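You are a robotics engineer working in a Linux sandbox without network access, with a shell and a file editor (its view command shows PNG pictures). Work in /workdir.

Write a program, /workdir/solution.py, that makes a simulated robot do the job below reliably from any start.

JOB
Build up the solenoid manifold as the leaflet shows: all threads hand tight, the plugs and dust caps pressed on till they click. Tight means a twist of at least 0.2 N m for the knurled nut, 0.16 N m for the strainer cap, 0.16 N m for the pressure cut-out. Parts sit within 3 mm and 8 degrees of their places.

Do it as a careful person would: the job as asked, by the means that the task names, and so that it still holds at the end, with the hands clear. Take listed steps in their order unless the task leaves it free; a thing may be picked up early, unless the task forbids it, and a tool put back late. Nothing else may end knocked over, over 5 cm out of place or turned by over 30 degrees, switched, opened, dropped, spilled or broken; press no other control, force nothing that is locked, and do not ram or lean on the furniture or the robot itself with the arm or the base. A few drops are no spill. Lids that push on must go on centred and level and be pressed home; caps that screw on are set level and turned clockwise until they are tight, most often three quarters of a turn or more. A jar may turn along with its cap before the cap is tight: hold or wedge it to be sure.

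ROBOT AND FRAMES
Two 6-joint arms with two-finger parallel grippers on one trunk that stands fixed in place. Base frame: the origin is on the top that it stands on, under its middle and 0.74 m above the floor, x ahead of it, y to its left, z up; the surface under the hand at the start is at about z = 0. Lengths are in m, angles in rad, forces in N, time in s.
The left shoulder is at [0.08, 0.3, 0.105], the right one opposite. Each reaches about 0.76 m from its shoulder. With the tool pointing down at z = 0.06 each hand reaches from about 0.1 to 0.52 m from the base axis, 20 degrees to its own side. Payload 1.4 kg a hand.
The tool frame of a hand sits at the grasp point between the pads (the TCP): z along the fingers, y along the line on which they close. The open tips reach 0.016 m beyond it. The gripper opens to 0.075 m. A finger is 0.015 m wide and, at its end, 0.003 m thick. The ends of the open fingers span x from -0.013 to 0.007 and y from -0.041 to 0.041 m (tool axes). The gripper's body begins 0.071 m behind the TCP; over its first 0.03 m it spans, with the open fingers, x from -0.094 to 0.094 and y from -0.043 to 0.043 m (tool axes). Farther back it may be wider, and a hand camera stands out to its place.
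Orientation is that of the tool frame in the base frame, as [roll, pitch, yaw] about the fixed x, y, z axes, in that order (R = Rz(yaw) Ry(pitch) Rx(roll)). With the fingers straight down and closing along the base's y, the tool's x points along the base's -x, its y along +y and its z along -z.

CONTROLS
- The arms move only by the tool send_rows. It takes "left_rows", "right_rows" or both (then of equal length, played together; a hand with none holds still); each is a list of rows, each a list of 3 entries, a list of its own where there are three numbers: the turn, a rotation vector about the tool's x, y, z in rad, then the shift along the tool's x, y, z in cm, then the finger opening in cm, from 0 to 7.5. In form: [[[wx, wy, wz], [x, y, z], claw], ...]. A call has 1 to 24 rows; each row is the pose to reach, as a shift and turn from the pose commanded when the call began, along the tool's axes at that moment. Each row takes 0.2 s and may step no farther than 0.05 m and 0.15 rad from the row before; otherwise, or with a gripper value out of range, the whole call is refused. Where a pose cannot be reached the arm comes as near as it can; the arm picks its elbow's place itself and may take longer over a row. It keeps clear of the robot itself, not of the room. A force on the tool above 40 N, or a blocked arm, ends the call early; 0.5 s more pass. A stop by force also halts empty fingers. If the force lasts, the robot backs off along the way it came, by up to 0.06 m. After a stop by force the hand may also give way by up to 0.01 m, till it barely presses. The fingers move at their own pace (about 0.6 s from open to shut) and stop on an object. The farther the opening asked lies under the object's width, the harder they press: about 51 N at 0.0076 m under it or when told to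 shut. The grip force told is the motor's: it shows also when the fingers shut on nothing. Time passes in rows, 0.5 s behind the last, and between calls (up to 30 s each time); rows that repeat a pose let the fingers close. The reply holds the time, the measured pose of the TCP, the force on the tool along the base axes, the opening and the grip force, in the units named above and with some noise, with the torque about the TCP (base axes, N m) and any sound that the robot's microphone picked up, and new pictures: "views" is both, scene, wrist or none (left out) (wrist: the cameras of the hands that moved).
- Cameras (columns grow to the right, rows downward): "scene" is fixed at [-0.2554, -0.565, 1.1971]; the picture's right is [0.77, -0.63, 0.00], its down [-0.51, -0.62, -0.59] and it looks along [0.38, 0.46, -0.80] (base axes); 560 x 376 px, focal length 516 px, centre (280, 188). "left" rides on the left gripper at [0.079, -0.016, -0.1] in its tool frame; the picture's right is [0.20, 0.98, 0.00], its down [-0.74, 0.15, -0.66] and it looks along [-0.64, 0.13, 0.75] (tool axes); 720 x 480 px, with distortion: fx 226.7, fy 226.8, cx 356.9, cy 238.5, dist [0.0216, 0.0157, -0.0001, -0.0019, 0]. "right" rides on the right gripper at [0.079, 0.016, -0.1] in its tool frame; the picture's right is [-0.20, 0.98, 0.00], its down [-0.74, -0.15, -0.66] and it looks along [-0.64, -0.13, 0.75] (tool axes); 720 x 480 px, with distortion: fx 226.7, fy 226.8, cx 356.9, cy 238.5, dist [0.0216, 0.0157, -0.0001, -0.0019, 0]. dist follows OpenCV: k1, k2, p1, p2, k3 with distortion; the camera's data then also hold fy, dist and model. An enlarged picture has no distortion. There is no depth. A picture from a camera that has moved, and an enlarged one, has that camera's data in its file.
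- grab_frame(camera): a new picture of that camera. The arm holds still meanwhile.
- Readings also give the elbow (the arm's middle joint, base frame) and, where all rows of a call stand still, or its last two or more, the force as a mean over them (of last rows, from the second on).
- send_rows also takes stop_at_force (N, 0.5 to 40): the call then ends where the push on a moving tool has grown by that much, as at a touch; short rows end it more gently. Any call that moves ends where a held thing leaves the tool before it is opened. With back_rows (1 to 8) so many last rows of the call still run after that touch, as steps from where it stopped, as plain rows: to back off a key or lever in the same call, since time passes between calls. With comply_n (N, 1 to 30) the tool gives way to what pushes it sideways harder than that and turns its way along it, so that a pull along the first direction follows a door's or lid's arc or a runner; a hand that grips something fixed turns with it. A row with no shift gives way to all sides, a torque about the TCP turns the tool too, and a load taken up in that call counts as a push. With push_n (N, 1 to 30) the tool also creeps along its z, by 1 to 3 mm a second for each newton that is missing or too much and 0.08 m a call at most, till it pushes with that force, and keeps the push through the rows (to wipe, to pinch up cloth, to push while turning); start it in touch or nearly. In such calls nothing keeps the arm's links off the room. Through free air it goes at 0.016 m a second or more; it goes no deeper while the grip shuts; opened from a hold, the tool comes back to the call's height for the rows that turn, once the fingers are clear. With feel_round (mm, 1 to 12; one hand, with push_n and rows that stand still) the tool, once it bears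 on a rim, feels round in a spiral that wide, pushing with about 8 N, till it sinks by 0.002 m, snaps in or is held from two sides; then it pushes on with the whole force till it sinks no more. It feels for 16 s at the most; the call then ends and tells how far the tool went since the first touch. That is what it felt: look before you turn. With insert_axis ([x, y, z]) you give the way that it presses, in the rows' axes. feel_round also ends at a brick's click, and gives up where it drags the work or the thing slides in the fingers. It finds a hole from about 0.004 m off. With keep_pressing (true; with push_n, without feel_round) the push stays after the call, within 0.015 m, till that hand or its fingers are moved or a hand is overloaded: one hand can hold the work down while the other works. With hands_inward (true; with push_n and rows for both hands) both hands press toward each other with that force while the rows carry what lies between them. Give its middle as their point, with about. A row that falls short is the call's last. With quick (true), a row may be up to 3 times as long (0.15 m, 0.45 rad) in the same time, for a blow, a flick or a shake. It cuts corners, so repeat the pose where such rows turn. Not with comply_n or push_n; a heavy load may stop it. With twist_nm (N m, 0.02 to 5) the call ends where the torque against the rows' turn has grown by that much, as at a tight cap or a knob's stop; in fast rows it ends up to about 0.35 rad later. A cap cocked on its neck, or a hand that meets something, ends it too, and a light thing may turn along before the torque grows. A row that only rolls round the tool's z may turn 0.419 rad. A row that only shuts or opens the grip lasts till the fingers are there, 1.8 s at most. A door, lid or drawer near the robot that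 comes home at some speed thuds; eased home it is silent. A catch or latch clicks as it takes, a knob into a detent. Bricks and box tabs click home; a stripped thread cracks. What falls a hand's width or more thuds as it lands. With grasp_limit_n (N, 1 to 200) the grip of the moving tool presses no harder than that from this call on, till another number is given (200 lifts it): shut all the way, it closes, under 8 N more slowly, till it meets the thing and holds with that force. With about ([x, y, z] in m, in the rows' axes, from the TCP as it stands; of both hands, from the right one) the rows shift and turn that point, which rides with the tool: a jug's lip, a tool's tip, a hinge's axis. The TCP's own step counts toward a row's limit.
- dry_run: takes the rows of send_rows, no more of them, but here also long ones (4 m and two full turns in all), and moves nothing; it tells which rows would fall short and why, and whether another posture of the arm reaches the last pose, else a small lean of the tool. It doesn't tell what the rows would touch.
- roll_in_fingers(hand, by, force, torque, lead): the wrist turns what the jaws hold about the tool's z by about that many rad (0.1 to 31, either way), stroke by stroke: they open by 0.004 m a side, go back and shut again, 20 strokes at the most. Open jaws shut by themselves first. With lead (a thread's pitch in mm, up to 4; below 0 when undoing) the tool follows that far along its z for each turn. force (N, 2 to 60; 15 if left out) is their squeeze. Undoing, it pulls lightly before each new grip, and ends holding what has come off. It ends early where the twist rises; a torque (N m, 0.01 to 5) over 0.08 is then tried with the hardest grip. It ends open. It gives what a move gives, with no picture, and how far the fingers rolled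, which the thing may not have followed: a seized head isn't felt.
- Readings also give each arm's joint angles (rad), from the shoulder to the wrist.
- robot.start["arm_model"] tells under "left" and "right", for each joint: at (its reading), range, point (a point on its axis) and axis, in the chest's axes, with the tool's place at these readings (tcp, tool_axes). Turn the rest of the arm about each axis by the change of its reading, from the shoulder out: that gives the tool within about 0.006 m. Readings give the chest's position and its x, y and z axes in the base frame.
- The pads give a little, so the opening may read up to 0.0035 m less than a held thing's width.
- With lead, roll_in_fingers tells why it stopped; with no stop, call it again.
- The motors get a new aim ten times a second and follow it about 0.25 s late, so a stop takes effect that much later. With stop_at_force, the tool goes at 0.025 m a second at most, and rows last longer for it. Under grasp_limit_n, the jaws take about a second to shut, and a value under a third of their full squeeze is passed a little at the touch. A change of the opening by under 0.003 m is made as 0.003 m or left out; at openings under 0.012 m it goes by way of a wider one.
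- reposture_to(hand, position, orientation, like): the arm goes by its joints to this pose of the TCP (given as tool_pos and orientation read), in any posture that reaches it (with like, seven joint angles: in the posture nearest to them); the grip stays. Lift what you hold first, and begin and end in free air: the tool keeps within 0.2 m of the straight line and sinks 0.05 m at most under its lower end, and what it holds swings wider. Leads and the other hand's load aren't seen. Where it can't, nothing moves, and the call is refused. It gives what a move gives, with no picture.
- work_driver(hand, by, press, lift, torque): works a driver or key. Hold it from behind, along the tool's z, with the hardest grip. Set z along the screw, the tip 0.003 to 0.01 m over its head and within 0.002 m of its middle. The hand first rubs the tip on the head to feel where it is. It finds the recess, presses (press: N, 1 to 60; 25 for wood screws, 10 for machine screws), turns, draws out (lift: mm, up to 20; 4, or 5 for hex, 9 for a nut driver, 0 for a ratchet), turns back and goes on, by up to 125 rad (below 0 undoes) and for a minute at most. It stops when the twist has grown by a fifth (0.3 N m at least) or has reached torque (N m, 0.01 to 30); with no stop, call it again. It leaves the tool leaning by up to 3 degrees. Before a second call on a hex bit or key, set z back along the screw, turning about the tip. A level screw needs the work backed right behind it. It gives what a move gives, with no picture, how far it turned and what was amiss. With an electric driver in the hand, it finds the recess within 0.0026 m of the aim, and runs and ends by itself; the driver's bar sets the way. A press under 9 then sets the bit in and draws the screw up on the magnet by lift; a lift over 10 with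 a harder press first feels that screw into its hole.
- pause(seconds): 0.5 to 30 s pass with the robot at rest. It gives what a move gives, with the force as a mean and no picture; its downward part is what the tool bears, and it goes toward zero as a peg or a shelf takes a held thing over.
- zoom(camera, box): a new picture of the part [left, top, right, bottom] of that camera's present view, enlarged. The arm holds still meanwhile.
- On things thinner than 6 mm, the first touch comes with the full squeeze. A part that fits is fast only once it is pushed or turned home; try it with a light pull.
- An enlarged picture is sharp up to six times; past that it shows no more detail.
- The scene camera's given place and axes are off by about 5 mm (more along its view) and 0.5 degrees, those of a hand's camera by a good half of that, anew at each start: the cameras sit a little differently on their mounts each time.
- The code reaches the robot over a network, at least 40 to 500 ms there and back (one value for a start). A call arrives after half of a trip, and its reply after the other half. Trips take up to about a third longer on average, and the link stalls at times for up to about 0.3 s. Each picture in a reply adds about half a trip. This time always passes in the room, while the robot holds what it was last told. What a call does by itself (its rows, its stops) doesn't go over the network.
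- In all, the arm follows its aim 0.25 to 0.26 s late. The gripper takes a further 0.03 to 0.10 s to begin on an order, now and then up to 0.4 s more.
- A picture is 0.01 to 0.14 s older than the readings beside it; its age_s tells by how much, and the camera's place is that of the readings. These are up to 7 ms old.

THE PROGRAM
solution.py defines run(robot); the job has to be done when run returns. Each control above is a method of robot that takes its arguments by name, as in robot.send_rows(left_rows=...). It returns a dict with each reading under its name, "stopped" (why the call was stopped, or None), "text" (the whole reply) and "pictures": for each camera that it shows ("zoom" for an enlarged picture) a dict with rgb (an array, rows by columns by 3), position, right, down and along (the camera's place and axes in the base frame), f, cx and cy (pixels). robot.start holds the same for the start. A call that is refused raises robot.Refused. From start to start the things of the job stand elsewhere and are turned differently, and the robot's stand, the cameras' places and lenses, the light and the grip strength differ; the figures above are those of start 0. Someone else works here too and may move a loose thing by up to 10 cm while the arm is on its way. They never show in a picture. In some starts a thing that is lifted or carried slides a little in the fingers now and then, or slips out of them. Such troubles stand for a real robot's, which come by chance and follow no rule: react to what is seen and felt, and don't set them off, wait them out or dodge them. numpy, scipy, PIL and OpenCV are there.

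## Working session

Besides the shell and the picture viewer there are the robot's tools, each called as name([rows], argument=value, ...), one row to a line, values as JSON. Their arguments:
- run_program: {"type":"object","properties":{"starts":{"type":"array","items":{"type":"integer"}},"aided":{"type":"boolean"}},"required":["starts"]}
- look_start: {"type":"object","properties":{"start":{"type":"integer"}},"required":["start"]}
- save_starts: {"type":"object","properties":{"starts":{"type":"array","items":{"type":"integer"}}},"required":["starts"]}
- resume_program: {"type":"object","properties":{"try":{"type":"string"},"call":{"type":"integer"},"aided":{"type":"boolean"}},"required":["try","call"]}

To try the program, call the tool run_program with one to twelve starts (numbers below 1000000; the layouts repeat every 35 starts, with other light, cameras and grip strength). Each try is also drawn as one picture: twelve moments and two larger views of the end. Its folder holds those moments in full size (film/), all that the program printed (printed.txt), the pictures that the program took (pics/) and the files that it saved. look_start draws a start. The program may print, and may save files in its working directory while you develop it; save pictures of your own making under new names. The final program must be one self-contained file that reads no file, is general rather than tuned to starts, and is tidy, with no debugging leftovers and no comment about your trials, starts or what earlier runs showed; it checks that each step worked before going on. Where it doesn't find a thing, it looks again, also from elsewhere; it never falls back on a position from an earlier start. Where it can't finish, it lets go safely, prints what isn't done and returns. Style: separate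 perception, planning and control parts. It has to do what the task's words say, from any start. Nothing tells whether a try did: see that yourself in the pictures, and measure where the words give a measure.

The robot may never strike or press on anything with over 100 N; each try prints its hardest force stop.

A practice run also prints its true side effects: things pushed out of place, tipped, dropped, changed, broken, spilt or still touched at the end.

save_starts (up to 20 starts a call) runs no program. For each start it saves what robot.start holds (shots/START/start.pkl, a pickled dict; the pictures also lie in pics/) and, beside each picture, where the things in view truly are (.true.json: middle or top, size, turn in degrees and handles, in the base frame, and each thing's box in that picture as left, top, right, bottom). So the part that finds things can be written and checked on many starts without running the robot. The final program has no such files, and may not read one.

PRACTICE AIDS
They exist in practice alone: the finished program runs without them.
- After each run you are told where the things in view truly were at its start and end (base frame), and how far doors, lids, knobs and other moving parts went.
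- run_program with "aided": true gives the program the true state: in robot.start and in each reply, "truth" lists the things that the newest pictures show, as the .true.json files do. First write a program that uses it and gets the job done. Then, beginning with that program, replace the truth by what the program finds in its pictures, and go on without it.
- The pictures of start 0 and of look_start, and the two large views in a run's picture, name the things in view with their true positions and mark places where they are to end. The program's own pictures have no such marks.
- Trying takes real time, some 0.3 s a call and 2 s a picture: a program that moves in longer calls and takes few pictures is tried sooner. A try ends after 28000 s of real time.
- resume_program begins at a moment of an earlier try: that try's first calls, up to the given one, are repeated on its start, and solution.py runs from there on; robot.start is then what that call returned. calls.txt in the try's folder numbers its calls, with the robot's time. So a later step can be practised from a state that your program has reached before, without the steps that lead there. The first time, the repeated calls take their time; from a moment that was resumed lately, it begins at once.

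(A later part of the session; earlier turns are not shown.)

```bash
cd /workdir && cmp solution.py /tmp/final_candidate_2.py && echo same && ls runs | tail -4 && for s in 62 98; do echo "== $s"; cat runs/054_start$s/printed.txt; grep -n -i "stop" runs/054_start$s/calls.txt | grep -vi twist | cut -c1-220 | head -8; done; head -5 runs/054_start98/calls.txt | cut -c1-200
```

```text
same
053_start28
053_start63
054_start62
054_start98
== 62
== 98
1 9.7 s send_rows
2 13.5 s send_rows
3 16.9 s send_rows
4 17.2 s zoom
5 17.7 s zoom
```

View /workdir/runs/054_start98/film.png

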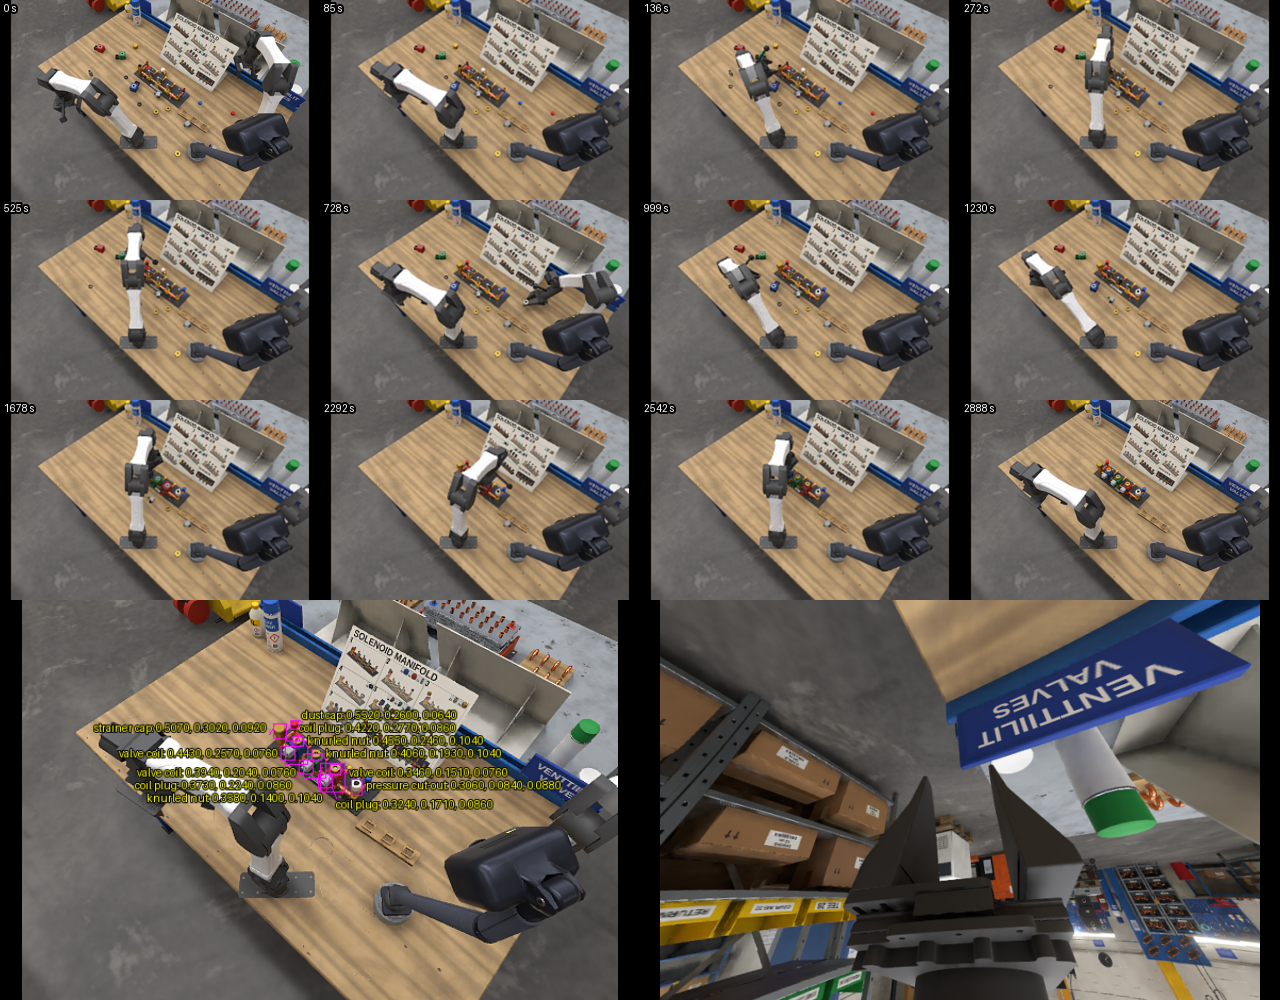

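run_program(starts=[32,33,34,1007])

```text
start 32: the program ran to its end; ended at 1492 s after 502 calls; force stops 0; side effects: none; picture: runs/055_start32/film.png
truly, at the start (base frame, m): seal ring middle [0.154, 0.612, 0.004], turned -129.0 degrees; valve coil middle [0.206, 0.479, 0.02], turned 28.0 degrees; valve coil middle [0.235, 0.39, 0.02], turned 93.0 degrees; seal ring middle [0.426, 0.526, 0.004], turned -165.0 degrees; valve coil middle [0.51, 0.421, 0.02], turned -110.0 degrees; mesh strainer middle [0.475, 0.133, 0.024], turned 91.0 degrees; knurled nut middle [0.176, 0.217, 0.008], turned -7.0 degrees; coil plug middle [0.416, -0.293, 0.013], turned -141.0 degrees; knurled nut middle [0.446, -0.02, 0.008], turned 42.0 degrees; coil plug middle [0.135, -0.163, 0.013], turned 138.0 degrees; knurled nut middle [0.503, -0.168, 0.008], turned 86.0 degrees; coil plug middle [0.189, -0.121, 0.013], turned -66.0 degrees; strainer cap middle [0.281, 0.308, 0.014], turned 54.0 degrees; pressure cut-out middle [0.272, 0.155, 0.013], turned 171.0 degrees; dust cap middle [0.439, 0.081, 0.008], turned 93.0 degrees; dust cap middle [0.36, -0.106, 0.008], turned -162.0 degrees
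truly, at the end (base frame, m): seal ring middle [0.154, 0.612, 0.004], turned -129.0 degrees; valve coil middle [0.206, 0.479, 0.02], turned 28.0 degrees; seal ring middle [0.114, 0.378, 0.004], turned 14.0 degrees; valve coil middle [0.235, 0.39, 0.02], turned 93.0 degrees; seal ring middle [0.426, 0.526, 0.004], turned -165.0 degrees; valve coil middle [0.51, 0.421, 0.02], turned -110.0 degrees; mesh strainer middle [0.341, 0.304, 0.076], turned 129.0 degrees; knurled nut middle [0.176, 0.217, 0.008], turned -7.0 degrees; coil plug middle [0.416, -0.293, 0.013], turned -141.0 degrees; knurled nut middle [0.446, -0.02, 0.008], turned 42.0 degrees; coil plug middle [0.135, -0.163, 0.013], turned 138.0 degrees; coil plug middle [0.189, -0.121, 0.013], turned -66.0 degrees; strainer cap middle [0.341, 0.303, 0.092], turned -17.0 degrees; pressure cut-out middle [0.311, 0.009, 0.088], turned 32.0 degrees; dust cap middle [0.403, 0.297, 0.064], turned 24.0 degrees; dust cap middle [0.373, 0.002, 0.064], turned 103.0 degrees
Gave up: the arm fell short.
Not done: part 6, the seal ring.
Not done: part 7, the seal ring.
Not done: part 8, the seal ring.
Not done: part 9, the blue coil.
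Not done: part 10, the green coil.
Not done: part 11, the red coil.
Not done: part 12, the knurled nut.
Not done: part 13, the knurled nut.
Not done: part 14, the knurled nut.
Not done: part 15, the coil plug.
Not done: part 16, the coil plug.
Not done: part 17, the coil plug.

start 33: the program ran to its end; ended at 2640 s after 1336 calls; force stops 1, the hardest at 40 N; side effects: none; picture: runs/055_start33/film.png
truly, at the start (base frame, m): seal ring middle [0.299, 0.46, 0.004], turned -20.0 degrees; valve coil middle [0.173, 0.105, 0.02], turned 76.0 degrees; seal ring middle [0.476, -0.043, 0.004], turned 43.0 degrees; valve coil middle [0.499, 0.121, 0.02], turned 89.0 degrees; valve coil middle [0.19, 0.256, 0.02], turned 73.0 degrees; mesh strainer middle [0.598, 0.147, 0.024], turned -27.0 degrees; knurled nut middle [0.214, 0.027, 0.008], turned -53.0 degrees; coil plug middle [0.297, -0.375, 0.024], turned 131.0 degrees; knurled nut middle [0.153, -0.124, 0.008], turned 41.0 degrees; coil plug middle [0.231, -0.243, 0.013], turned -77.0 degrees; coil plug middle [0.487, -0.435, 0.013], turned 132.0 degrees; strainer cap middle [0.318, 0.284, 0.014], turned 178.0 degrees; pressure cut-out middle [0.452, -0.173, 0.013], turned -157.0 degrees; dust cap middle [0.436, -0.378, 0.008], turned 120.0 degrees; dust cap middle [0.39, -0.43, 0.008], turned 9.0 degrees; plug holder middle [0.265, -0.429, 0.011], turned -83.0 degrees
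truly, at the end (base frame, m): seal ring middle [0.343, -0.137, 0.052], turned 176.0 degrees; valve coil middle [0.331, 0.007, 0.076], turned -92.0 degrees; seal ring middle [0.345, -0.065, 0.052], turned 69.0 degrees; valve coil middle [0.329, -0.065, 0.076], turned -92.0 degrees; valve coil middle [0.327, -0.136, 0.076], turned -92.0 degrees; knurled nut middle [0.348, 0.007, 0.104], turned 39.0 degrees; coil plug middle [0.3, -0.064, 0.086], turned -93.0 degrees; knurled nut middle [0.345, -0.065, 0.104], turned 80.0 degrees; coil plug middle [0.302, 0.008, 0.086], turned -92.0 degrees; knurled nut middle [0.343, -0.137, 0.104], turned 125.0 degrees; coil plug middle [0.298, -0.135, 0.086], turned -92.0 degrees; strainer cap middle [0.35, 0.083, 0.092], turned -176.0 degrees; pressure cut-out middle [0.341, -0.213, 0.088], turned -129.0 degrees; dust cap middle [0.412, 0.081, 0.064], turned -31.0 degrees; dust cap middle [0.403, -0.215, 0.064], turned 37.0 degrees; plug holder middle [0.265, -0.429, 0.011], turned -83.0 degrees

start 34: the program ran to its end; ended at 2675 s after 1290 calls; force stops 1, the hardest at 40 N; side effects: none; picture: runs/055_start34/film.png
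truly, at the start (base frame, m): seal ring middle [0.473, -0.097, 0.004], turned -147.0 degrees; valve coil middle [0.17, -0.279, 0.02], turned -54.0 degrees; seal ring middle [0.43, 0.164, 0.004], turned -143.0 degrees; valve coil middle [0.482, -0.204, 0.02], turned 8.0 degrees; seal ring middle [0.068, 0.147, 0.004], turned 95.0 degrees; valve coil middle [0.254, -0.128, 0.02], turned 139.0 degrees; mesh strainer middle [0.391, 0.03, 0.024], turned 82.0 degrees; knurled nut middle [0.471, -0.729, 0.008], turned 42.0 degrees; coil plug middle [0.201, -0.71, 0.013], turned -86.0 degrees; knurled nut middle [0.36, -0.773, 0.008], turned -104.0 degrees; coil plug middle [0.487, -0.532, 0.013], turned -37.0 degrees; knurled nut middle [0.27, -0.792, 0.008], turned -64.0 degrees; coil plug middle [0.149, -0.499, 0.013], turned 80.0 degrees; strainer cap middle [0.31, 0.009, 0.014], turned -148.0 degrees; pressure cut-out middle [0.187, -0.413, 0.013], turned -180.0 degrees; dust cap middle [0.514, -0.587, 0.008], turned -10.0 degrees
truly, at the end (base frame, m): seal ring middle [0.335, -0.236, 0.052], turned -137.0 degrees; seal ring middle [0.335, -0.308, 0.052], turned 134.0 degrees; valve coil middle [0.319, -0.308, 0.076], turned -89.0 degrees; valve coil middle [0.319, -0.38, 0.076], turned -90.0 degrees; mesh strainer middle [0.333, -0.16, 0.076], turned 70.0 degrees; knurled nut middle [0.334, -0.236, 0.104], turned 158.0 degrees; coil plug middle [0.291, -0.38, 0.086], turned -90.0 degrees; knurled nut middle [0.335, -0.308, 0.104], turned 23.0 degrees; coil plug middle [0.29, -0.308, 0.086], turned -89.0 degrees; knurled nut middle [0.336, -0.38, 0.104], turned 67.0 degrees; strainer cap middle [0.334, -0.16, 0.092], turned -124.0 degrees; pressure cut-out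 middle [0.337, -0.456, 0.088], turned -74.0 degrees; dust cap middle [0.396, -0.159, 0.064], turned 19.0 degrees; dust cap middle [0.399, -0.455, 0.064], turned -29.0 degrees; plug holder middle [0.314, -0.628, 0.011], turned -89.0 degrees

start 1007: the program ran to its end; ended at 2318 s after 1139 calls; force stops 1, the hardest at 40 N; side effects: none; picture: runs/055_start1007/film.png
truly, at the start (base frame, m): valve coil middle [0.192, -0.115, 0.02], turned -19.0 degrees; seal ring middle [0.113, 0.002, 0.004], turned -107.0 degrees; valve coil middle [0.253, -0.248, 0.02], turned 68.0 degrees; seal ring middle [0.393, -0.064, 0.004], turned 143.0 degrees; valve coil middle [0.294, 0.037, 0.02], turned 124.0 degrees; mesh strainer middle [0.464, -0.14, 0.024], turned -129.0 degrees; knurled nut middle [0.218, -0.349, 0.008], turned 137.0 degrees; coil plug middle [0.454, -0.497, 0.013], turned -179.0 degrees; knurled nut middle [0.274, -0.343, 0.008], turned 160.0 degrees; coil plug middle [0.321, -0.758, 0.013], turned -167.0 degrees; knurled nut middle [0.526, -0.653, 0.008], turned 100.0 degrees; coil plug middle [0.349, -0.607, 0.013], turned 120.0 degrees; strainer cap middle [0.48, -0.013, 0.014], turned -124.0 degrees; pressure cut-out middle [0.395, -0.75, 0.013], turned 93.0 degrees; dust cap middle [0.511, -0.598, 0.008], turned 54.0 degrees; dust cap middle [0.231, -0.677, 0.008], turned 155.0 degrees
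truly, at the end (base frame, m): valve coil middle [0.337, -0.224, 0.076], turned -85.0 degrees; valve coil middle [0.344, -0.296, 0.076], turned -85.0 degrees; valve coil middle [0.351, -0.367, 0.076], turned -84.0 degrees; knurled nut middle [0.36, -0.294, 0.104], turned -101.0 degrees; coil plug middle [0.308, -0.227, 0.086], turned -84.0 degrees; knurled nut middle [0.353, -0.223, 0.104], turned 5.0 degrees; coil plug middle [0.322, -0.37, 0.086], turned -84.0 degrees; knurled nut middle [0.367, -0.366, 0.104], turned -169.0 degrees; coil plug middle [0.315, -0.298, 0.086], turned -86.0 degrees; strainer cap middle [0.346, -0.147, 0.092], turned 53.0 degrees; pressure cut-out middle [0.374, -0.441, 0.088], turned -100.0 degrees; dust cap middle [0.408, -0.141, 0.064], turned 119.0 degrees; dust cap middle [0.436, -0.436, 0.064], turned 55.0 degrees; plug holder middle [0.303, -0.618, 0.011], turned -74.0 degrees
```

```bash
cd /workdir && ls -l --time-style=full-iso runs/05[45]_start*/film.png runs/05[45]_start*/solution.py | awk '{print $7,$9}' && tail -n 150 runs/055_start32/calls.txt | awk '{printf "%s:%s:%s ",$1,$2,substr($4,1,4)}' && echo && sed -n 1,175p src/i_control.py
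```

```text
00:00:00.000000000 runs/054_start62/film.png
00:05:39.474099907 runs/054_start62/solution.py
00:00:00.000000000 runs/054_start98/film.png
00:05:39.113515689 runs/054_start98/solution.py
00:00:00.000000000 runs/055_start1007/film.png
01:47:51.246763010 runs/055_start1007/solution.py
00:00:00.000000000 runs/055_start32/film.png
01:47:50.686760109 runs/055_start32/solution.py
00:00:00.000000000 runs/055_start33/film.png
01:47:50.852083127 runs/055_start33/solution.py
00:00:00.000000000 runs/055_start34/film.png
01:47:51.384171628 runs/055_start34/solution.py
353:670.5:send 354:676.1:send 355:677.2:send 356:682.7:send 357:684.2:send 358:685.6:send 359:686.9:send 360:692.8:send 361:693.9:send 362:699.5:send 363:701.0:send 364:702.3:send 365:707.8:send 366:708.9:send 367:714.5:send 368:716.0:send 369:721.5:send 370:722.6:send 371:728.2:send 372:729.5:send 373:731.0:send 374:736.5:send 375:737.7:send 376:743.2:send 377:744.5:send 378:745.9:send 379:747.4:send 380:752.9:send 381:754.0:send 382:759.5:send 383:760.9:send 384:762.2:send 385:763.5:send 386:768.7:send 387:769.8:send 388:774.6:send 389:775.9:send 390:777.7:send 391:781.2:send 392:782.4:send 393:784.1:send 394:784.3:zoom 395:795.0:send 396:797.4:send 397:797.6:zoom 398:803.6:send 399:809.4:send 400:809.6:zoom 401:815.8:send 402:825.6:send 403:825.8:zoom 404:837.1:send 405:844.2:send 406:844.4:zoom 407:853.5:send 408:860.1:send 409:860.3:zoom 410:867.0:send 411:875.9:send 412:876.1:zoom 413:884.9:send 414:894.7:send 415:895.0:zoom 416:901.4:send 417:908.3:send 418:908.5:zoom 419:914.5:send 420:920.1:send 421:920.3:zoom 422:928.3:send 423:928.5:zoom 424:929.8:send 425:937.7:send 426:937.9:zoom 427:946.7:send 428:959.0:send 429:959.2:zoom 430:967.5:send 431:967.7:zoom 432:969.0:send 433:984.3:send 434:984.5:zoom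 435:996.7:send 436:996.9:zoom 437:998.1:send 438:1008.5:send 439:1008.8:zoom 440:1021.1:send 441:1033.4:send 442:1033.6:zoom 443:1045.5:send 444:1056.5:send 445:1056.8:zoom 446:1068.7:send 447:1080.1:send 448:1080.3:zoom 449:1093.2:send 450:1104.6:send 451:1104.8:zoom 452:1116.9:send 453:1117.1:zoom 454:1118.3:send 455:1134.1:send 456:1134.3:zoom 457:1145.7:send 458:1156.8:send 459:1157.0:zoom 460:1169.0:send 461:1180.4:send 462:1180.6:zoom 463:1192.7:send 464:1192.9:zoom 465:1194.1:send 466:1202.7:send 467:1202.9:zoom 468:1218.2:send 469:1230.2:send 470:1230.5:zoom 471:1242.6:send 472:1254.9:send 473:1255.1:zoom 474:1267.5:send 475:1280.1:send 476:1280.3:zoom 477:1295.9:send 478:1308.5:send 479:1308.8:zoom 480:1320.7:send 481:1333.1:send 482:1333.3:zoom 483:1345.4:send 484:1357.3:send 485:1357.5:zoom 486:1369.9:send 487:1381.4:send 488:1381.7:zoom 489:1394.2:send 490:1406.0:send 491:1406.2:zoom 492:1418.5:send 493:1430.0:send 494:1430.2:zoom 495:1440.7:send 496:1451.9:send 497:1452.1:zoom 498:1464.3:send 499:1475.7:send 500:1476.1:zoom 501:1488.5:send 502:1491.9:send 
# =====================================================================================================================
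# Control: moving one arm, and the moves that put a part on its seat
# =====================================================================================================================


class Trouble(Exception):
    """Something went otherwise than planned."""


class Stopped(Trouble):
    """The robot ended a move early."""


class Arm:
    """Moves an arm in true poses. Its commands lead the readings by what friction and weight hold the joints back."""

    MOST_LEAD = 0.025
    STIFFNESS = np.array([80, 90, 90, 10, 10, 10])  # N m per radian that a joint lags behind its command.
    FULL_GRIP = 50

    def __init__(self, robot, world, side, arms):
        self.robot, self.world, self.side, self.arms, self.model = robot, world, side, arms, world.models[side]
        self.command, self.lead, self.opening = self.joints, np.zeros(6), WIDEST
        self.doubt, self.clicked, self.reply = 0.0, False, robot.start

    @property
    def joints(self):
        return self.world.joints[self.side]

    @property
    def tool(self):
        return self.model.tool(self.joints).frame

    @property
    def jacobian(self):
        return self.model.chain.jacobian(self.joints + self.model.error(self.joints[None])[0])

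    @property
    def gap(self):
        return self.world.gaps[self.side]

    def reading(self, name):
        return self.reply[f"{self.side}_{name}"]

    def joints_for(self, tools):
        joints, room = self.model.inverse(np.reshape(tools, (-1, 4, 4)))
        if room.min() < 0.003:
            raise Trouble("a pose is out of reach")
        return joints

    def send(self, commands, **options):
        """Plays rows of joint commands."""
        chain = self.model.chain
        commands = np.clip(commands, chain.limits[:, 0] + 0.004, chain.limits[:, 1] - 0.004)
        for rows in np.array_split(commands, 1 + (len(commands) - 1) // 24):
            entries = [[rotvec(step).tolist(), (100 * step[:3, 3]).tolist(), 100 * float(self.opening)]
                       for step in inv(chain.forward(self.command)) @ chain.forward(rows)]
            try:
                self.reply = reply = self.robot.send_rows(**{self.side + "_rows": entries}, **options)
            except self.robot.Refused as refusal:
                raise Trouble(f"a move was refused: {refusal}") from refusal
            if reply["stopped"]:  # A stop also sets the idle arm's command to where that arm was.
                idle = self.arms[other_side(self.side)]
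                idle.command, idle.doubt = idle.joints, 0.0
            self.world.read(reply)
            self.command = rows[-1]
            self.clicked |= any(sound in str(reply.get("heard")) for sound in ("snap", "click"))
            if reply["stopped"] or "out of reach" in reply["text"]:
                self.command, self.lead, self.doubt = self.joints, np.zeros(6), 1.0
                raise Stopped(reply["stopped"] or "the arm fell short")

    def reckon(self):
        """After a stop the command is not known; in free air it lies close to the reading."""
        lag = self.joints - self.command
        share = max(self.doubt, 0.5 * (np.abs(lag).max() > self.MOST_LEAD))
        self.command, self.doubt = self.command + share * lag, share / (1 + share)

    def rows_along(self, postures, paces):
        """Picks rows from close postures so that each step is allowed and moves the hand by about its pace (m)."""
        tools = self.model.chain.forward(postures)
        shifts = np.linalg.norm(np.diff(tools[:, :3, 3], axis=0), axis=1)
        turns = Rotation.from_matrix(tools[1:, :3, :3] @ tools[:-1, :3, :3].transpose(0, 2, 1)).magnitude()
        swings = np.abs(np.diff(postures, axis=0)).max(1)
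        efforts = np.max([shifts / 0.042, turns / 0.13, (shifts + 0.06 * swings) / paces], axis=0)
        efforts = np.r_[0, np.cumsum(efforts + 1e-9)]
        marks = np.linspace(0, efforts[-1], 2 + int(efforts[-1]))[1:]
        return np.array([np.interp(marks, efforts, column) for column in postures.T]).T

    def travel(self, goal, opening=None):
        """Goes to a posture along a free path, the slower the nearer it comes to anything or to its end."""
        space = Space(self.world, self.side, self.gap if opening is None else max(self.gap, opening))
        path = space.route(self.joints, goal)
        if path is None:
            raise Trouble("there is no free way")
        postures, marks = space.along(path, 0.004)
        room = np.minimum(np.interp(marks, marks[::4], space.clearance(postures[::4])), 0.6 * (marks[-1] - marks))
        postures += np.linspace(self.command - self.joints, np.zeros(6), len(postures))
        self.opening, self.lead = self.opening if opening is None else opening, np.zeros(6)
        self.send(np.r_[self.rows_along(postures, np.clip(1.5 * room[1:], 0.012, 0.07)), [goal]],
                  **({} if opening is None else {"grasp_limit_n": self.FULL_GRIP}))
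        self.reckon()

    def follow(self, tools, pace=0.012, rests=2, **options):
        """Moves the command through true poses that lie close together."""
        rows = self.rows_along(np.r_[[self.command], self.joints_for(tools) + self.lead], pace)
        self.send(np.r_[rows, rows[[-1] * rests]], **options)

    def glide(self, tool, pace=0.012, rests=2):
        """Moves the command along a straight line to a true pose."""
        start = self.model.tool(self.command - self.lead).frame
        way = difference(tool, start)
        self.follow([nudged(start, share * way) for share in np.linspace(0, 1, 12)[1:]], pace, rests)

    def correct(self, tool, within, tries):
        """In free air, makes up for the joints' lag until the tool is at a true pose to within a distance (m)."""
        for left in range(tries, -1, -1):
            self.lead = np.clip(self.command - self.joints, -self.MOST_LEAD, self.MOST_LEAD)
            if not left or np.linalg.norm(difference(tool, self.tool) * [1, 1, 0.4, 0.02, 0.02, 0.01]) < within:
                break
            self.glide(tool, 0.004)

    def settle(self, tool, within, pace=0.012, tries=4):
        self.glide(tool, pace)
        self.correct(tool, within, tries)

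    def rise(self, height):
        """Goes straight up by a height, or by as much of it as is in reach."""
        tools = np.array([shifted(self.tool, share * height * Z) for share in np.linspace(0, 1, 9)])
        reached = np.cumprod(self.model.inverse(tools)[1] > 0.005).sum()
        if reached > 1:
            self.glide(tools[reached - 1], rests=1)

    def work_fingers(self, opening, done, **options):
        self.opening = opening
        for _ in range(4):
            with contextlib.suppress(Stopped):
                self.send(self.command[None], **options)
            if done():
                break

    def grip(self, force):
        def done():
            return self.gap < 2 * MM or self.reading("finger_force") > 0.75 * min(force, 35) - 0.5

        self.work_fingers(0, done, grasp_limit_n=force)

    def release(self, opening):
        self.work_fingers(opening, lambda: self.gap > opening - 1.5 * MM)
        self.reckon()

    def holds(self, width):
        return -6.5 * MM < self.gap - width < 3 * MM

    def give(self, point):
        """How far the joints' commands have to lead for each newton with which the hand presses down at a point."""
        return self.jacobian.T @ np.r_[-Z, np.cross(point - self.tool[:3, 3], -Z)] / self.STIFFNESS

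    def drag(self, tool, shift, force):
        """Presses down with about a force at a true pose, keeps that up through a shift, and lifts off."""
        lead = self.lead
        self.lead = lead + force * self.give(self.tool[:3, 3])
        self.follow([tool], 0.006)
        self.glide(shifted(tool, shift), 0.006)
        self.lead = lead
        self.follow([shifted(tool, shift + HOVER * Z)])

    def push(self, point, force, rocking=0.0):
        """Leans down on a point ever harder, and then rocks to and fro (m), until something clicks; eases off again."""
        jacobian, give = self.jacobian, self.give(point)
        eased, floor = self.command, self.tool[2, 3] - 11 * MM

        def lean(*commands, pace=0.008):
            rows = self.rows_along(Space.along([self.command, *commands], 1 * MM)[0], pace)
            self.send(np.r_[rows, rows[[-1, -1]]])
```

View /workdir/runs/055_start32/film.png

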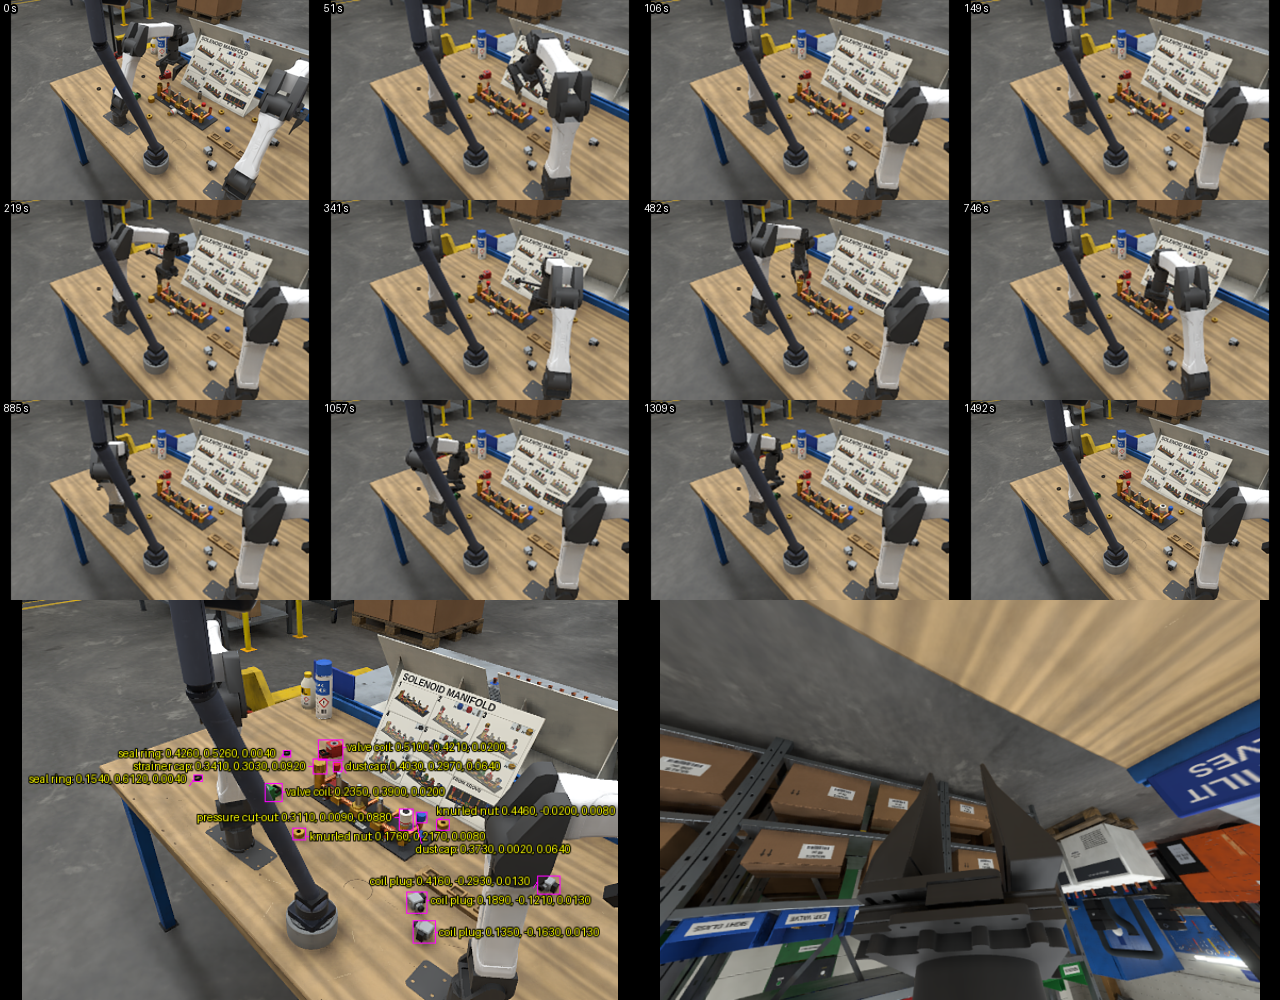

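```bash
cd /workdir && stat -c '%z %n' runs/054_start98/film.png runs/055_start*/film.png && cat src/c_kinematics.py && sed -n 1,330p src/h_planning.py
```

```text
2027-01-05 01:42:47.758952429 +0000 runs/054_start98/film.png
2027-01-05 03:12:42.595179974 +0000 runs/055_start1007/film.png
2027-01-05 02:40:51.627099372 +0000 runs/055_start32/film.png
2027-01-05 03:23:14.899206643 +0000 runs/055_start33/film.png
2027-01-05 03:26:33.715215029 +0000 runs/055_start34/film.png
# =====================================================================================================================
# Kinematics
# =====================================================================================================================

REAL_JOINTS = [0, 1, 3, 4, 5, 6]
UPRIGHT = np.array([0, 0, 0, 0, np.pi / 2, 0])


class Chain:
    """One arm's joints: a turntable, three parallel pitch joints, a yaw joint and a roll joint."""

    def __init__(self, model, chest):
        self.limits = np.array(model["range"])[REAL_JOINTS]
        self.at = np.array(model["at"])[REAL_JOINTS]
        self.points = np.array(model["point"])[REAL_JOINTS] + chest
        self.axes = unit(np.array(model["axis"])[REAL_JOINTS])
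        self.tool = pose(model["tcp"] + chest, Rotation.from_matrix(np.transpose(model["tool_axes"])).as_matrix())
        links = self.links(UPRIGHT[None])[0]
        self.points = np.array([apply(link, point) for link, point in zip(links, self.points)])
        self.axes = np.round([link[:3, :3] @ axis for link, axis in zip(links, self.axes)])
        self.tool = pose((links[5] @ self.tool)[:3, 3])
        self.at, self.base = UPRIGHT, self.points[0, :2]
        self.wrist = np.array([self.points[5, 0], self.base[1], self.points[4, 2]])

    def links(self, joints):
        """For each row of joint angles, how each of the six links has moved from the model's posture."""
        moved, result = np.eye(4), []
        for point, axis, angle in zip(self.points, self.axes, (joints - self.at).T[..., None, None]):
            cross = np.cross(np.eye(3), axis)
            step = np.tile(np.eye(4), (len(joints), 1, 1))
            step[:, :3, :3] += np.sin(angle) * cross + (1 - np.cos(angle)) * (cross @ cross)
            step[:, :3, 3] = point - step[:, :3, :3] @ point
            moved = moved @ step
            result.append(moved)
        return np.stack(result, 1)

    def forward(self, joints):
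        tools = self.links(np.atleast_2d(joints))[:, 5] @ self.tool
        return tools if np.ndim(joints) == 2 else tools[0]

    def lines(self, joints):
        """A point on each joint's axis, the axes, and the tool's pose."""
        links = self.links(joints[None])[0]
        points = np.einsum("kij,kj->ki", links[:, :3, :3], self.points) + links[:, :3, 3]
        return points, np.einsum("kij,kj->ki", links[:, :3, :3], self.axes), links[5] @ self.tool

    def jacobian(self, joints):
        points, axes, tool = self.lines(joints)
        return np.r_[np.cross(axes, tool[:3, 3] - points).T, axes.T]

    def inverse(self, tools):
        """The elbow-up joint angles for each tool pose, and the least room (rad) that they leave to any limit."""
        tools = np.reshape(tools, (-1, 4, 4))
        turn = tools[:, :3, :3]
        wrist = tools[:, :3, 3] + turn @ (self.wrist - self.tool[:3, 3]) - np.r_[self.base, 0]
        bearing = np.arctan2(wrist[:, 1], wrist[:, 0])
        local = Rotation.from_rotvec(-bearing[:, None] * Z).as_matrix() @ turn
        pitch = np.arctan2(local[:, 0, 2], local[:, 2, 2])
        pitch = (pitch + np.pi / 2) % (2 * np.pi) - np.pi / 2
        yaw, roll = -np.arcsin(np.clip(local[:, 1, 2], -1, 1)), np.arctan2(local[:, 1, 0], local[:, 1, 1])
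        flat = self.points[:, 2] + 1j * (self.points[:, 0] - self.base[0])
        upper, fore, hand = flat[2] - flat[1], flat[3] - flat[2], self.wrist[2] - flat[3].real
        span = wrist[:, 2] + 1j * np.hypot(wrist[:, 0], wrist[:, 1]) - hand * np.exp(1j * pitch) - flat[1]
        cosine = (abs(span) ** 2 - abs(upper) ** 2 - abs(fore) ** 2) / (2 * abs(upper) * abs(fore))
        bend = np.arccos(np.clip(cosine, -1, 1))
        elbow = bend - np.angle(fore / upper)
        shoulder = np.angle(span / (upper + fore * np.exp(1j * elbow)))
        joints = UPRIGHT + np.c_[bearing, shoulder, elbow, pitch - shoulder - elbow, yaw, roll] * self.axes.sum(1)
        return joints, np.minimum(self.room(joints), np.where(cosine < 1, bend - 0.35, -1))

    def room(self, joints):
        return np.minimum(joints - self.limits[:, 0], self.limits[:, 1] - joints).min(-1)

    def joints_at(self, tool):
        return self.inverse(tool)[0][0]


def tool_reading(reply, side):
    return pose(reply[side + "_tool_pos"], Rotation.from_euler("xyz", reply[side + "_orientation"]).as_matrix())
# =====================================================================================================================
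# Planning: free paths, places to look from, and the grasps and stopovers that bring a part to its seat
# =====================================================================================================================

FOLDED = np.array([0, -0.1, 1.6, 1.3, np.pi / 2, 0])
PARKED = FOLDED + [-1.0, 0, 0, 0, 0, 0]
SWEEP = np.array([0.45, 0.45, 0.4, 0.28, 0.22, 0.14])  # The most that any part of the hand moves per radian of a joint.
HOVER = 45 * MM


def swept(turns):
    """About how far (m) the hand moves when the joints turn by these angles."""
    return np.linalg.norm(turns * SWEEP, axis=-1)


def guard_distances(world, tools):
    """How far, at each of the tool poses, the hand stays outside the zones that the robot guards round its body."""
    centres = GUARDED_BEADS[:, :3] @ tools[:, :3, :3].transpose(0, 2, 1) + tools[:, None, :3, 3]
    zones = [Body(MAST, np.eye(4)), *[Body(GUARDED, model.foot) for model in world.models.values()]]
    apart = clearances(zones, centres.reshape(-1, 3), np.tile(GUARDED_BEADS[:, 3], len(tools)), 0.04)
    return apart.reshape(len(tools), -1).min(1)


class Space:
    """The room in which one arm moves, with its hand at an opening and perhaps a part in it."""

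    UNKNOWN_PARTS = 30 * MM  # Paths keep this much farther from the bench, where parts may lie unseen.

    def __init__(self, world, side, gap, without=None, parked=False, extra=()):
        self.world, self.model = world, world.models[side]
        self.obstacles = [*world.obstacles(side, without, parked), *extra]
        self.gap, self.load, self.margin = gap, np.zeros((0, 4)), 0.02 + min(0.03, 2 * world.tool_doubt(side))
        if held := world.held(side):
            corners = apply(world.belief.values[held], held.kind.hull.corners)
            self.load = np.c_[corners, np.full(len(corners), 1 * MM)]

    def distances(self, joints, gap, loaded, most):
        """For rows of joint readings, how near the arm comes to the bench and how near to anything else."""
        links, tools = self.model.links(joints)
        hand = np.r_[hand_beads(round(gap / MM), self.model.camera_y), self.load[:len(self.load) * loaded]]
        groups = [(tools, hand), *[(links[:, link], spheres) for link, spheres in LIMB_BEADS.items()]]
        centres = np.concatenate([spheres[:, :3] @ frames[:, :3, :3].transpose(0, 2, 1) + frames[:, None, :3, 3]
                                  for frames, spheres in groups], axis=1)
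        radii = np.concatenate([spheres[:, 3] for _, spheres in groups])
        apart = clearances(self.obstacles, centres.reshape(-1, 3), np.tile(radii, len(joints)), most)
        apart = apart.reshape(len(joints), -1).min(1)
        # The robot keeps its hand, as wide as when open, off its own shoulder and upper arm.
        hand = hand_beads(round(WIDEST / MM), self.model.camera_y)
        for link, (start, end, radius) in ((0, ((0, 0, 0), (0, 0, 100), 48)), (1, LIMBS[1][0])):
            frames = np.linalg.inv(links[:, link]) @ tools
            local = (hand[:, :3] @ frames[:, :3, :3].transpose(0, 2, 1) + frames[:, None, :3, 3]) / MM
            own = (np.linalg.norm(local - np.clip(local, start, end), axis=2) - radius) * MM - hand[:, 3]
            apart = np.minimum(apart, own.min(1))
        return (centres[..., 2] - radii).min(1), apart

    def clearance(self, joints):
        """The room that rows of postures leave for travelling."""
        above, apart = self.distances(joints, self.gap, True, self.margin + 0.02)
        guarded = guard_distances(self.world, self.model.chain.forward(joints)) + self.margin - 15 * MM
        return np.min([above - self.UNKNOWN_PARTS, apart, guarded], axis=0)

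    @staticmethod
    def along(path, pace):
        """Postures along a path of joint waypoints, at most a pace (m) apart, and how far along each lies."""
        lengths = np.r_[0, np.cumsum(swept(np.diff(path, axis=0)))]
        marks = np.linspace(0, lengths[-1], 2 + int(lengths[-1] / pace))
        return np.array([np.interp(marks, lengths, column) for column in np.transpose(path)]).T, marks

    def passable(self, path, ends, rooms, growth):
        """Whether a path keeps a clearance that grows, from the room at its two ends, with the distance from them."""
        for pace in (0.06, 0.008):
            joints = self.along(path, pace)[0]
            needed = (rooms + growth * swept(joints[:, None] - ends)).min(1) - 2 * MM
            if (self.clearance(joints) < np.minimum(needed, self.margin)).any():
                return False
        return True

    def exits(self, joints):
        """Ways out of a posture into the open: straight up, toward the folded posture, or both."""
        tool = self.model.links(joints[None])[1][0]
        lifted, room = self.model.inverse(np.array([shifted(tool, height * Z) for height in (0.025, 0.05, 0.08)]))
        for way in ([joints, *lifted[:count]] for count in range(4) if (room[:count] > 0.01).all()):
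            folded = np.r_[way[-1][0], FOLDED[1:5], way[-1][5]]
            yield way
            yield from ([*way, way[-1] + share * (folded - way[-1])] for share in (0.25, 0.5, 1))

    def route(self, start, goal):
        """A free path of joint waypoints, or None."""
        ends = np.array([start, goal])
        passable = functools.partial(self.passable, ends=ends, rooms=self.clearance(ends))
        paths = [np.array([*out, *back[::-1]]) for out in self.exits(start) for back in list(self.exits(goal))]
        for path in sorted(paths, key=lambda path: swept(np.diff(path, axis=0)).sum() + 0.01 * len(path))[:150]:
            if passable(path, growth=0.12):
                return path
        for growth in (0.08, 0.02):
            if path := self.explore(start, goal, functools.partial(passable, growth=growth)):
                return path
        return None

    def explore(self, start, goal, passable):
        """Grows a tree of free steps from either end until the two meet, and cuts the corners of that path."""
        trees, (low, high) = ([[start]], [[goal]]), (self.model.chain.limits + [0.03, -0.03]).T

        def nearest(tree, posture):
            return tree[swept(np.array([way[-1] for way in tree]) - posture).argmin()]

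        for turn in range(700):
            tree, other = trees[turn % 2], trees[1 - turn % 2]
            centre = tree[RANDOM.integers(len(tree))][-1]
            stride = RANDOM.random() * (FOLDED - centre) + RANDOM.normal(size=6) * 0.1 / SWEEP
            aim = centre + RANDOM.random() ** 2 * stride
            way = nearest(tree, aim)
            ahead = np.clip(way[-1] + (aim - way[-1]) * min(1, 0.08 / swept(aim - way[-1])), low, high)
            if passable([way[-1], ahead]):
                tree.append([*way, ahead])
                if passable([ahead, nearest(other, ahead)[-1]]):
                    rest, path = (tree[-1] + nearest(other, ahead)[::-1])[::-1 if turn % 2 else 1][1:], [start]
                    while rest:
                        far = next(k for k in range(len(rest))[::-1] if not k or passable([path[-1], rest[k]]))
                        rest, path = rest[far + 1:], [*path, rest[far]]
                    return path
        return None


def looking_poses(point, distances, pitches=(-30, -15, 0, 15, 30, 45)):
    """Tool poses that have a point a little beyond the finger tips, where the hand's camera sees it."""
    return np.array([pose(point, rot(yaw * DEG * Z) @ rot(pitch * DEG * Y) @ TOOL_DOWN) @ pose(-distance * Z)
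                     for yaw in range(0, 360, 15) for pitch in pitches for distance in distances])


def viewpoints(world, side, point, distances, near, without=None):
    """Postures from which a hand's camera has a free and steep view of a point, the nearest to a posture first."""
    space, model = Space(world, side, WIDEST, parked=True), world.models[side]
    tools = looking_poses(point, distances)
    joints, room = model.inverse(tools)
    eyes = (tools @ model.mount)[:, :3, 3]
    steepness = unit(eyes - point)[:, 2]
    costs = swept(joints - near) + 0.3 * np.maximum(0.8 - steepness, 0)
    bodies = [*world.bodies(without), *world.arm_bodies(other_side(side), PARKED)]
    marks = point + 0.012 * np.array([0 * Z, X, Y, -X, -Y])
    partly_hidden = []
    for k in np.argsort(costs):
        if room[k] > 0.04 and steepness[k] > 0.55 and space.clearance(joints[[k]])[0] > space.margin - 0.01:
            shown = cast(bodies, eyes[k], unit(marks - eyes[k]))[0] > np.linalg.norm(marks - eyes[k], axis=1) - 0.012
            if shown.all():
                yield joints[k]
            elif shown[0]:
                partly_hidden.append((costs[k] - shown.sum(), k))
    yield from (joints[k] for _, k in sorted(partly_hidden))


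# A pose at which a part is taken or left, how far it is lifted there, and the step whose seat it is, if any.
Station = collections.namedtuple("Station", "frame lift cost step")


class Hold(collections.namedtuple("Hold", "side station grasp spin opening stroke cost")):
    """A way to hold a part at a station; the stroke is the angle by which the hand can turn it clockwise from there."""

    @property
    def tool(self):
        return self.station.frame @ self.spin @ self.grasp.frame


# The poses of the shut fingers over and on a part's far edge, and the shift by which they draw it in.
Rake = collections.namedtuple("Rake", "side over tool pull")


def rakes(side, corners, pull):
    """Ways to lay the flat of the shut fingers on the far edge of a hull, the steepest first."""
    for tilt, hand in itertools.product(range(30, 76, 3), (-1, 1)):
        turn = rot(heading(-pull) * Z) @ rot(-tilt * DEG * Y) @ TOOL_DOWN @ rot(-hand * 90 * DEG * Z)
        depths = corners @ turn @ unit(np.array([0, hand, 0.2]))
        edge = corners[depths < depths.min() + 1 * MM].mean(0)
        tool = pose(edge, turn) @ pose(np.array([3, -4.7 * hand, 10]) * MM - TIP * Z)
        yield Rake(side, shifted(tool, 0.03 * Z + 0.015 * unit(pull)), tool, pull)


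def seat_station(world, step):
    return Station(world.seat(step, step.rest), max(step.mouth - step.rest + 10, 22) * MM, 0, step)


class Router:
    """Finds the cheapest chain of pick-ups and set-downs, by either arm, that ends with a part at a station."""

    MOVE = 2.5  # The cost of moving the part once.
    CONTENT = 0.5  # How much worse than hoped a hold may be before others are looked into.
    NOTCH, LONGEST_STROKE = 7.5 * DEG, 2.75

    def __init__(self, world, part, failed=(), extra=()):
        self.world, self.part, self.kind, self.failed = world, part, part.kind, failed
        self.spaces = [Space(world, side, WIDEST, part, True, extra) for side in SIDES]
        self.here, grasps = Station(world.frame(part), HOVER, 0, None), list(part.kind.grasps)
        if part.parent in SIDES:
            grasps.append(part.grasp._replace(frame=inv(world.belief.values[part]), cost=0))
            grasps += [part.grasp._replace(cost=1)] if world.sits_as(part, part.grasp) else []
        self.begin(grasps)

    def begin(self, grasps):
        self.grasps, self.frames = grasps, np.array([grasp.frame for grasp in grasps])
        self.stations, self.costs, self.holds = [], np.zeros((0, 2, len(grasps))), {}
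        self.add([self.here])

    def hopeful_costs(self, station, arm, grasps):
        """By grasps and spins: the tool poses at a station, and their costs if nothing is in the way."""
        tools = station.frame @ self.kind.spins @ self.frames[grasps, None]
        costs, model = np.full(tools.shape[:2], np.inf), self.spaces[arm].model
        level = (np.abs(tools[..., 2, 1]) < 0.42) & (tools[..., 2, 2] < -0.45)
        hand = hand_beads(40, model.camera_y)
        level[level] = (tools[level][:, 2, :3] @ hand[:, :3].T - hand[:, 3]).min(1) + tools[level][:, 2, 3] > 0.5 * MM
        if level.any():
            tilt = np.arccos(-tools[level][:, 2, 2].clip(-1, 1))
            joints, room = model.inverse(tools[level])
            room = np.minimum(room, model.inverse(pose(station.lift * Z) @ tools[level])[1])
            way = swept(joints - self.world.joints[model.side])
            cramped, slanted = (0.045, 12 * DEG) if station.step else (0.02, 60 * DEG)
            costs[level] = (np.where(room > 0.015, cramped / np.abs(room), np.inf) + 0.1 * np.abs(joints[:, 5])
                            + 8 * np.maximum(-0.35 - joints[:, 1], 0) + 30 * tools[level][:, 2, 1] ** 2
                            + 1.5 * np.maximum(joints[:, 0] - 1.2, 0) + (tilt / slanted) ** 2
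                            + 3 * (1 - guard_distances(self.world, tools[level]) / 0.04) ** 2
                            + np.minimum(way, 0.3) * (3 if station is self.here else 0.5))
        return tools, costs + np.array([self.grasps[k].cost for k in grasps])[:, None]

    def add(self, stations):
        every = np.arange(len(self.grasps))
        self.stations += stations
        costs = [[self.hopeful_costs(station, arm, every)[1].min(1) for arm in range(2)] for station in stations]
        self.costs = np.r_[self.costs, np.reshape(costs, (-1, 2, len(every)))]

    def failed_twice(self, side, tool):
        tools = [hold.tool for hold in self.failed if hold.side == side]
        return sum((separation(tool, other) < (0.012, 12 * DEG)).all() for other in tools) > 1

    def check(self, index, arm, grasp):
        """The best hold with a grasp at a station, now with regard to what is in the way."""
        station, space, width = self.stations[index], self.spaces[arm], self.grasps[grasp].width
        tools, costs = (values[0] for values in self.hopeful_costs(station, arm, [grasp]))
        best = Hold(SIDES[arm], station, self.grasps[grasp], None, WIDEST, 0, np.inf)
        if station.step and station.step.method == "screw":
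            return self.for_turning(best, space, costs.min())
        in_hand = self.part.parent in SIDES and grasp >= len(self.kind.grasps)
        for spin in np.argsort(costs):
            if costs[spin] >= best.cost:
                break
            tool = tools[spin]
            if self.failed_twice(best.side, tool):
                continue
            heights = np.linspace(0, station.lift, 5)
            joints = space.model.inverse(np.array([shifted(tool, height * Z) for height in heights]))[0]
            shut = space.distances(joints[:1], width - 3 * MM, False, 0.012)[1][0] if station.step else np.inf
            for play in (4 * MM,) if station.step else (9 * MM, 5 * MM, 3 * MM):
                opening = min(width + 2 * play, WIDEST)
                above, apart = (values.min() for values in space.distances(joints, opening, False, 0.012))
                fingers = hand_beads(round(opening / MM), space.model.camera_y)
                own = clearances([Body(self.kind.hull, inv(tool) @ station.frame)], fingers[:, :3], fingers[:, 3], 0.01)
                if above < 0.5 * MM or (own.min() < 0 and not in_hand) or shut < 0.3 * MM:
                    break
                cost = costs[spin] + 3 * (1 - min(apart, play + 2 * MM, 10 * MM) / (10 * MM)) ** 2 + 0.6 * MM / above
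                if apart > 0.5 * MM and cost < best.cost:
                    best = best._replace(spin=self.kind.spins[spin], opening=opening, cost=cost)
                if apart > play:
                    break
        return best

    def for_turning(self, hold, space, cost):
        """The hold from which the hand can make the longest clockwise stroke."""
        station, opening = hold.station, hold.grasp.width + 8 * MM
        spins = np.array([pose(turn=-angle * Z) for angle in np.arange(0, 2 * np.pi - 0.01, self.NOTCH)])
        tools, free = station.frame @ spins @ hold.grasp.frame, np.full(len(spins), np.isfinite(cost))
        for height in ((station.step.seat - station.step.rest) * MM, station.lift):
            joints, room = space.model.inverse(pose(height * Z) @ tools)
            free &= (room > 0.025) & (np.abs(joints[:, 5]) < 1.9)
            if free.any():
                free[free] = space.distances(joints[free], opening, False, 0.012)[1] > 3.5 * MM
        strokes = np.array([0 if self.failed_twice(hold.side, tool) else (np.roll(free, -k).argmin() - 1) * self.NOTCH
                            for k, tool in enumerate(tools)]).clip(0, self.LONGEST_STROKE)
        best = (strokes - 0.05 * np.abs(joints[:, 5])).argmax()
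        if strokes[best] < 0.35:
            return hold
        return hold._replace(spin=spins[best], opening=opening, stroke=strokes[best],
                             cost=cost + 0.5 + 1.2 / strokes[best] ** 2)

    def best_hold(self, index):
        """The best hold at one station with any grasp, or None."""
        best = None
        for arm, grasp in sorted(np.ndindex(self.costs.shape[1:]), key=lambda link: self.costs[index][link]):
            if self.costs[index, arm, grasp] >= (best.cost if best else np.inf):
                break
            hold = self.check(index, arm, grasp)
            best = hold if hold.cost < (best.cost if best else np.inf) else best
        return best

    def breed(self, arm, width):
        """Shallow or off-centre grasps of a width, each square and askew, bred for the room that the askew one has."""
        space, tip = Space(self.world, SIDES[arm], WIDEST, parked=True), pose(TIP * Z)
        most = np.array([4 * MM, 0, min(6 * MM, self.kind.height / 4), 12 * DEG, 5 * DEG, 15 * DEG])
        wide = [k for k, grasp in enumerate(self.grasps) if grasp.width == width]
        tools, costs = self.hopeful_costs(self.here, arm, wide)
        tools, lifts = tools[np.isfinite(costs)], np.array([pose(height * Z) for height in np.linspace(0, HOVER, 5)])
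        shares = np.zeros((len(tools), 6))
        for scatter in (0.6, 0.3, 0.3, 0.2, 0.1) if len(tools) else ():
            parents = RANDOM.integers(len(tools), size=int(1000 * scatter))
            tools, shares = tools[parents], np.clip(RANDOM.normal(shares[parents], scatter), -1, (1, 1, 0, 1, 1, 1))
            tried = tools @ np.array([nudged(tip, share * most) for share in shares]) @ inv(tip)
            joints, room = space.model.inverse(np.concatenate(lifts[:, None] @ tried))
            room = np.min([*space.distances(joints, width + 6 * MM, False, 0.012), 0.1 * (room - 0.015)], axis=0)
            best = np.argsort(0.3 * MM * (shares ** 2).sum(1) - room.reshape(len(lifts), -1).min(0))[:20]
            tools, shares = tools[best], shares[best]
        return [[Grasp(frame @ nudged(tip, share * most * free) @ inv(tip), width, 0.3 * share @ share)
                 for free in ((1, 0, 1, 0, 1, 0), 1)] for frame, share in zip(inv(self.here.frame) @ tools, shares)]

    def pick_up(self):
        """The best hold where the part lies, or None; if need be, one that is shallow, off centre or askew."""
        self.begin(self.kind.grasps)
        if hold := self.best_hold(0):
            return hold
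        widths = sorted({grasp.width for grasp in self.grasps})
        if pairs := [pair for arm in range(2) for width in widths for pair in self.breed(arm, width)]:
            self.begin([askew for _, askew in pairs])
            if hold := self.best_hold(0):
                grasp = next(square for square, askew in pairs if askew is hold.grasp)
                return hold._replace(grasp=grasp, spin=hold.spin @ hold.grasp.frame @ inv(grasp.frame))
        return None

    def rake(self):
        """A way to draw a part that lies too far out to where it can be gripped, or None."""
        corners = apply(self.here.frame, self.kind.hull.corners)
        for space, swing, length in itertools.product(self.spaces, (0, -20, 20), (0.1, 0.07, 0.13, 0.04)):
            inward = (space.model.foot[:3, 3] - corners.mean(0)) * (1, 1, 0)
            pull = length * rot(swing * DEG * Z) @ unit(inward)
            shifts = np.linspace(0 * pull, pull, 12)
```

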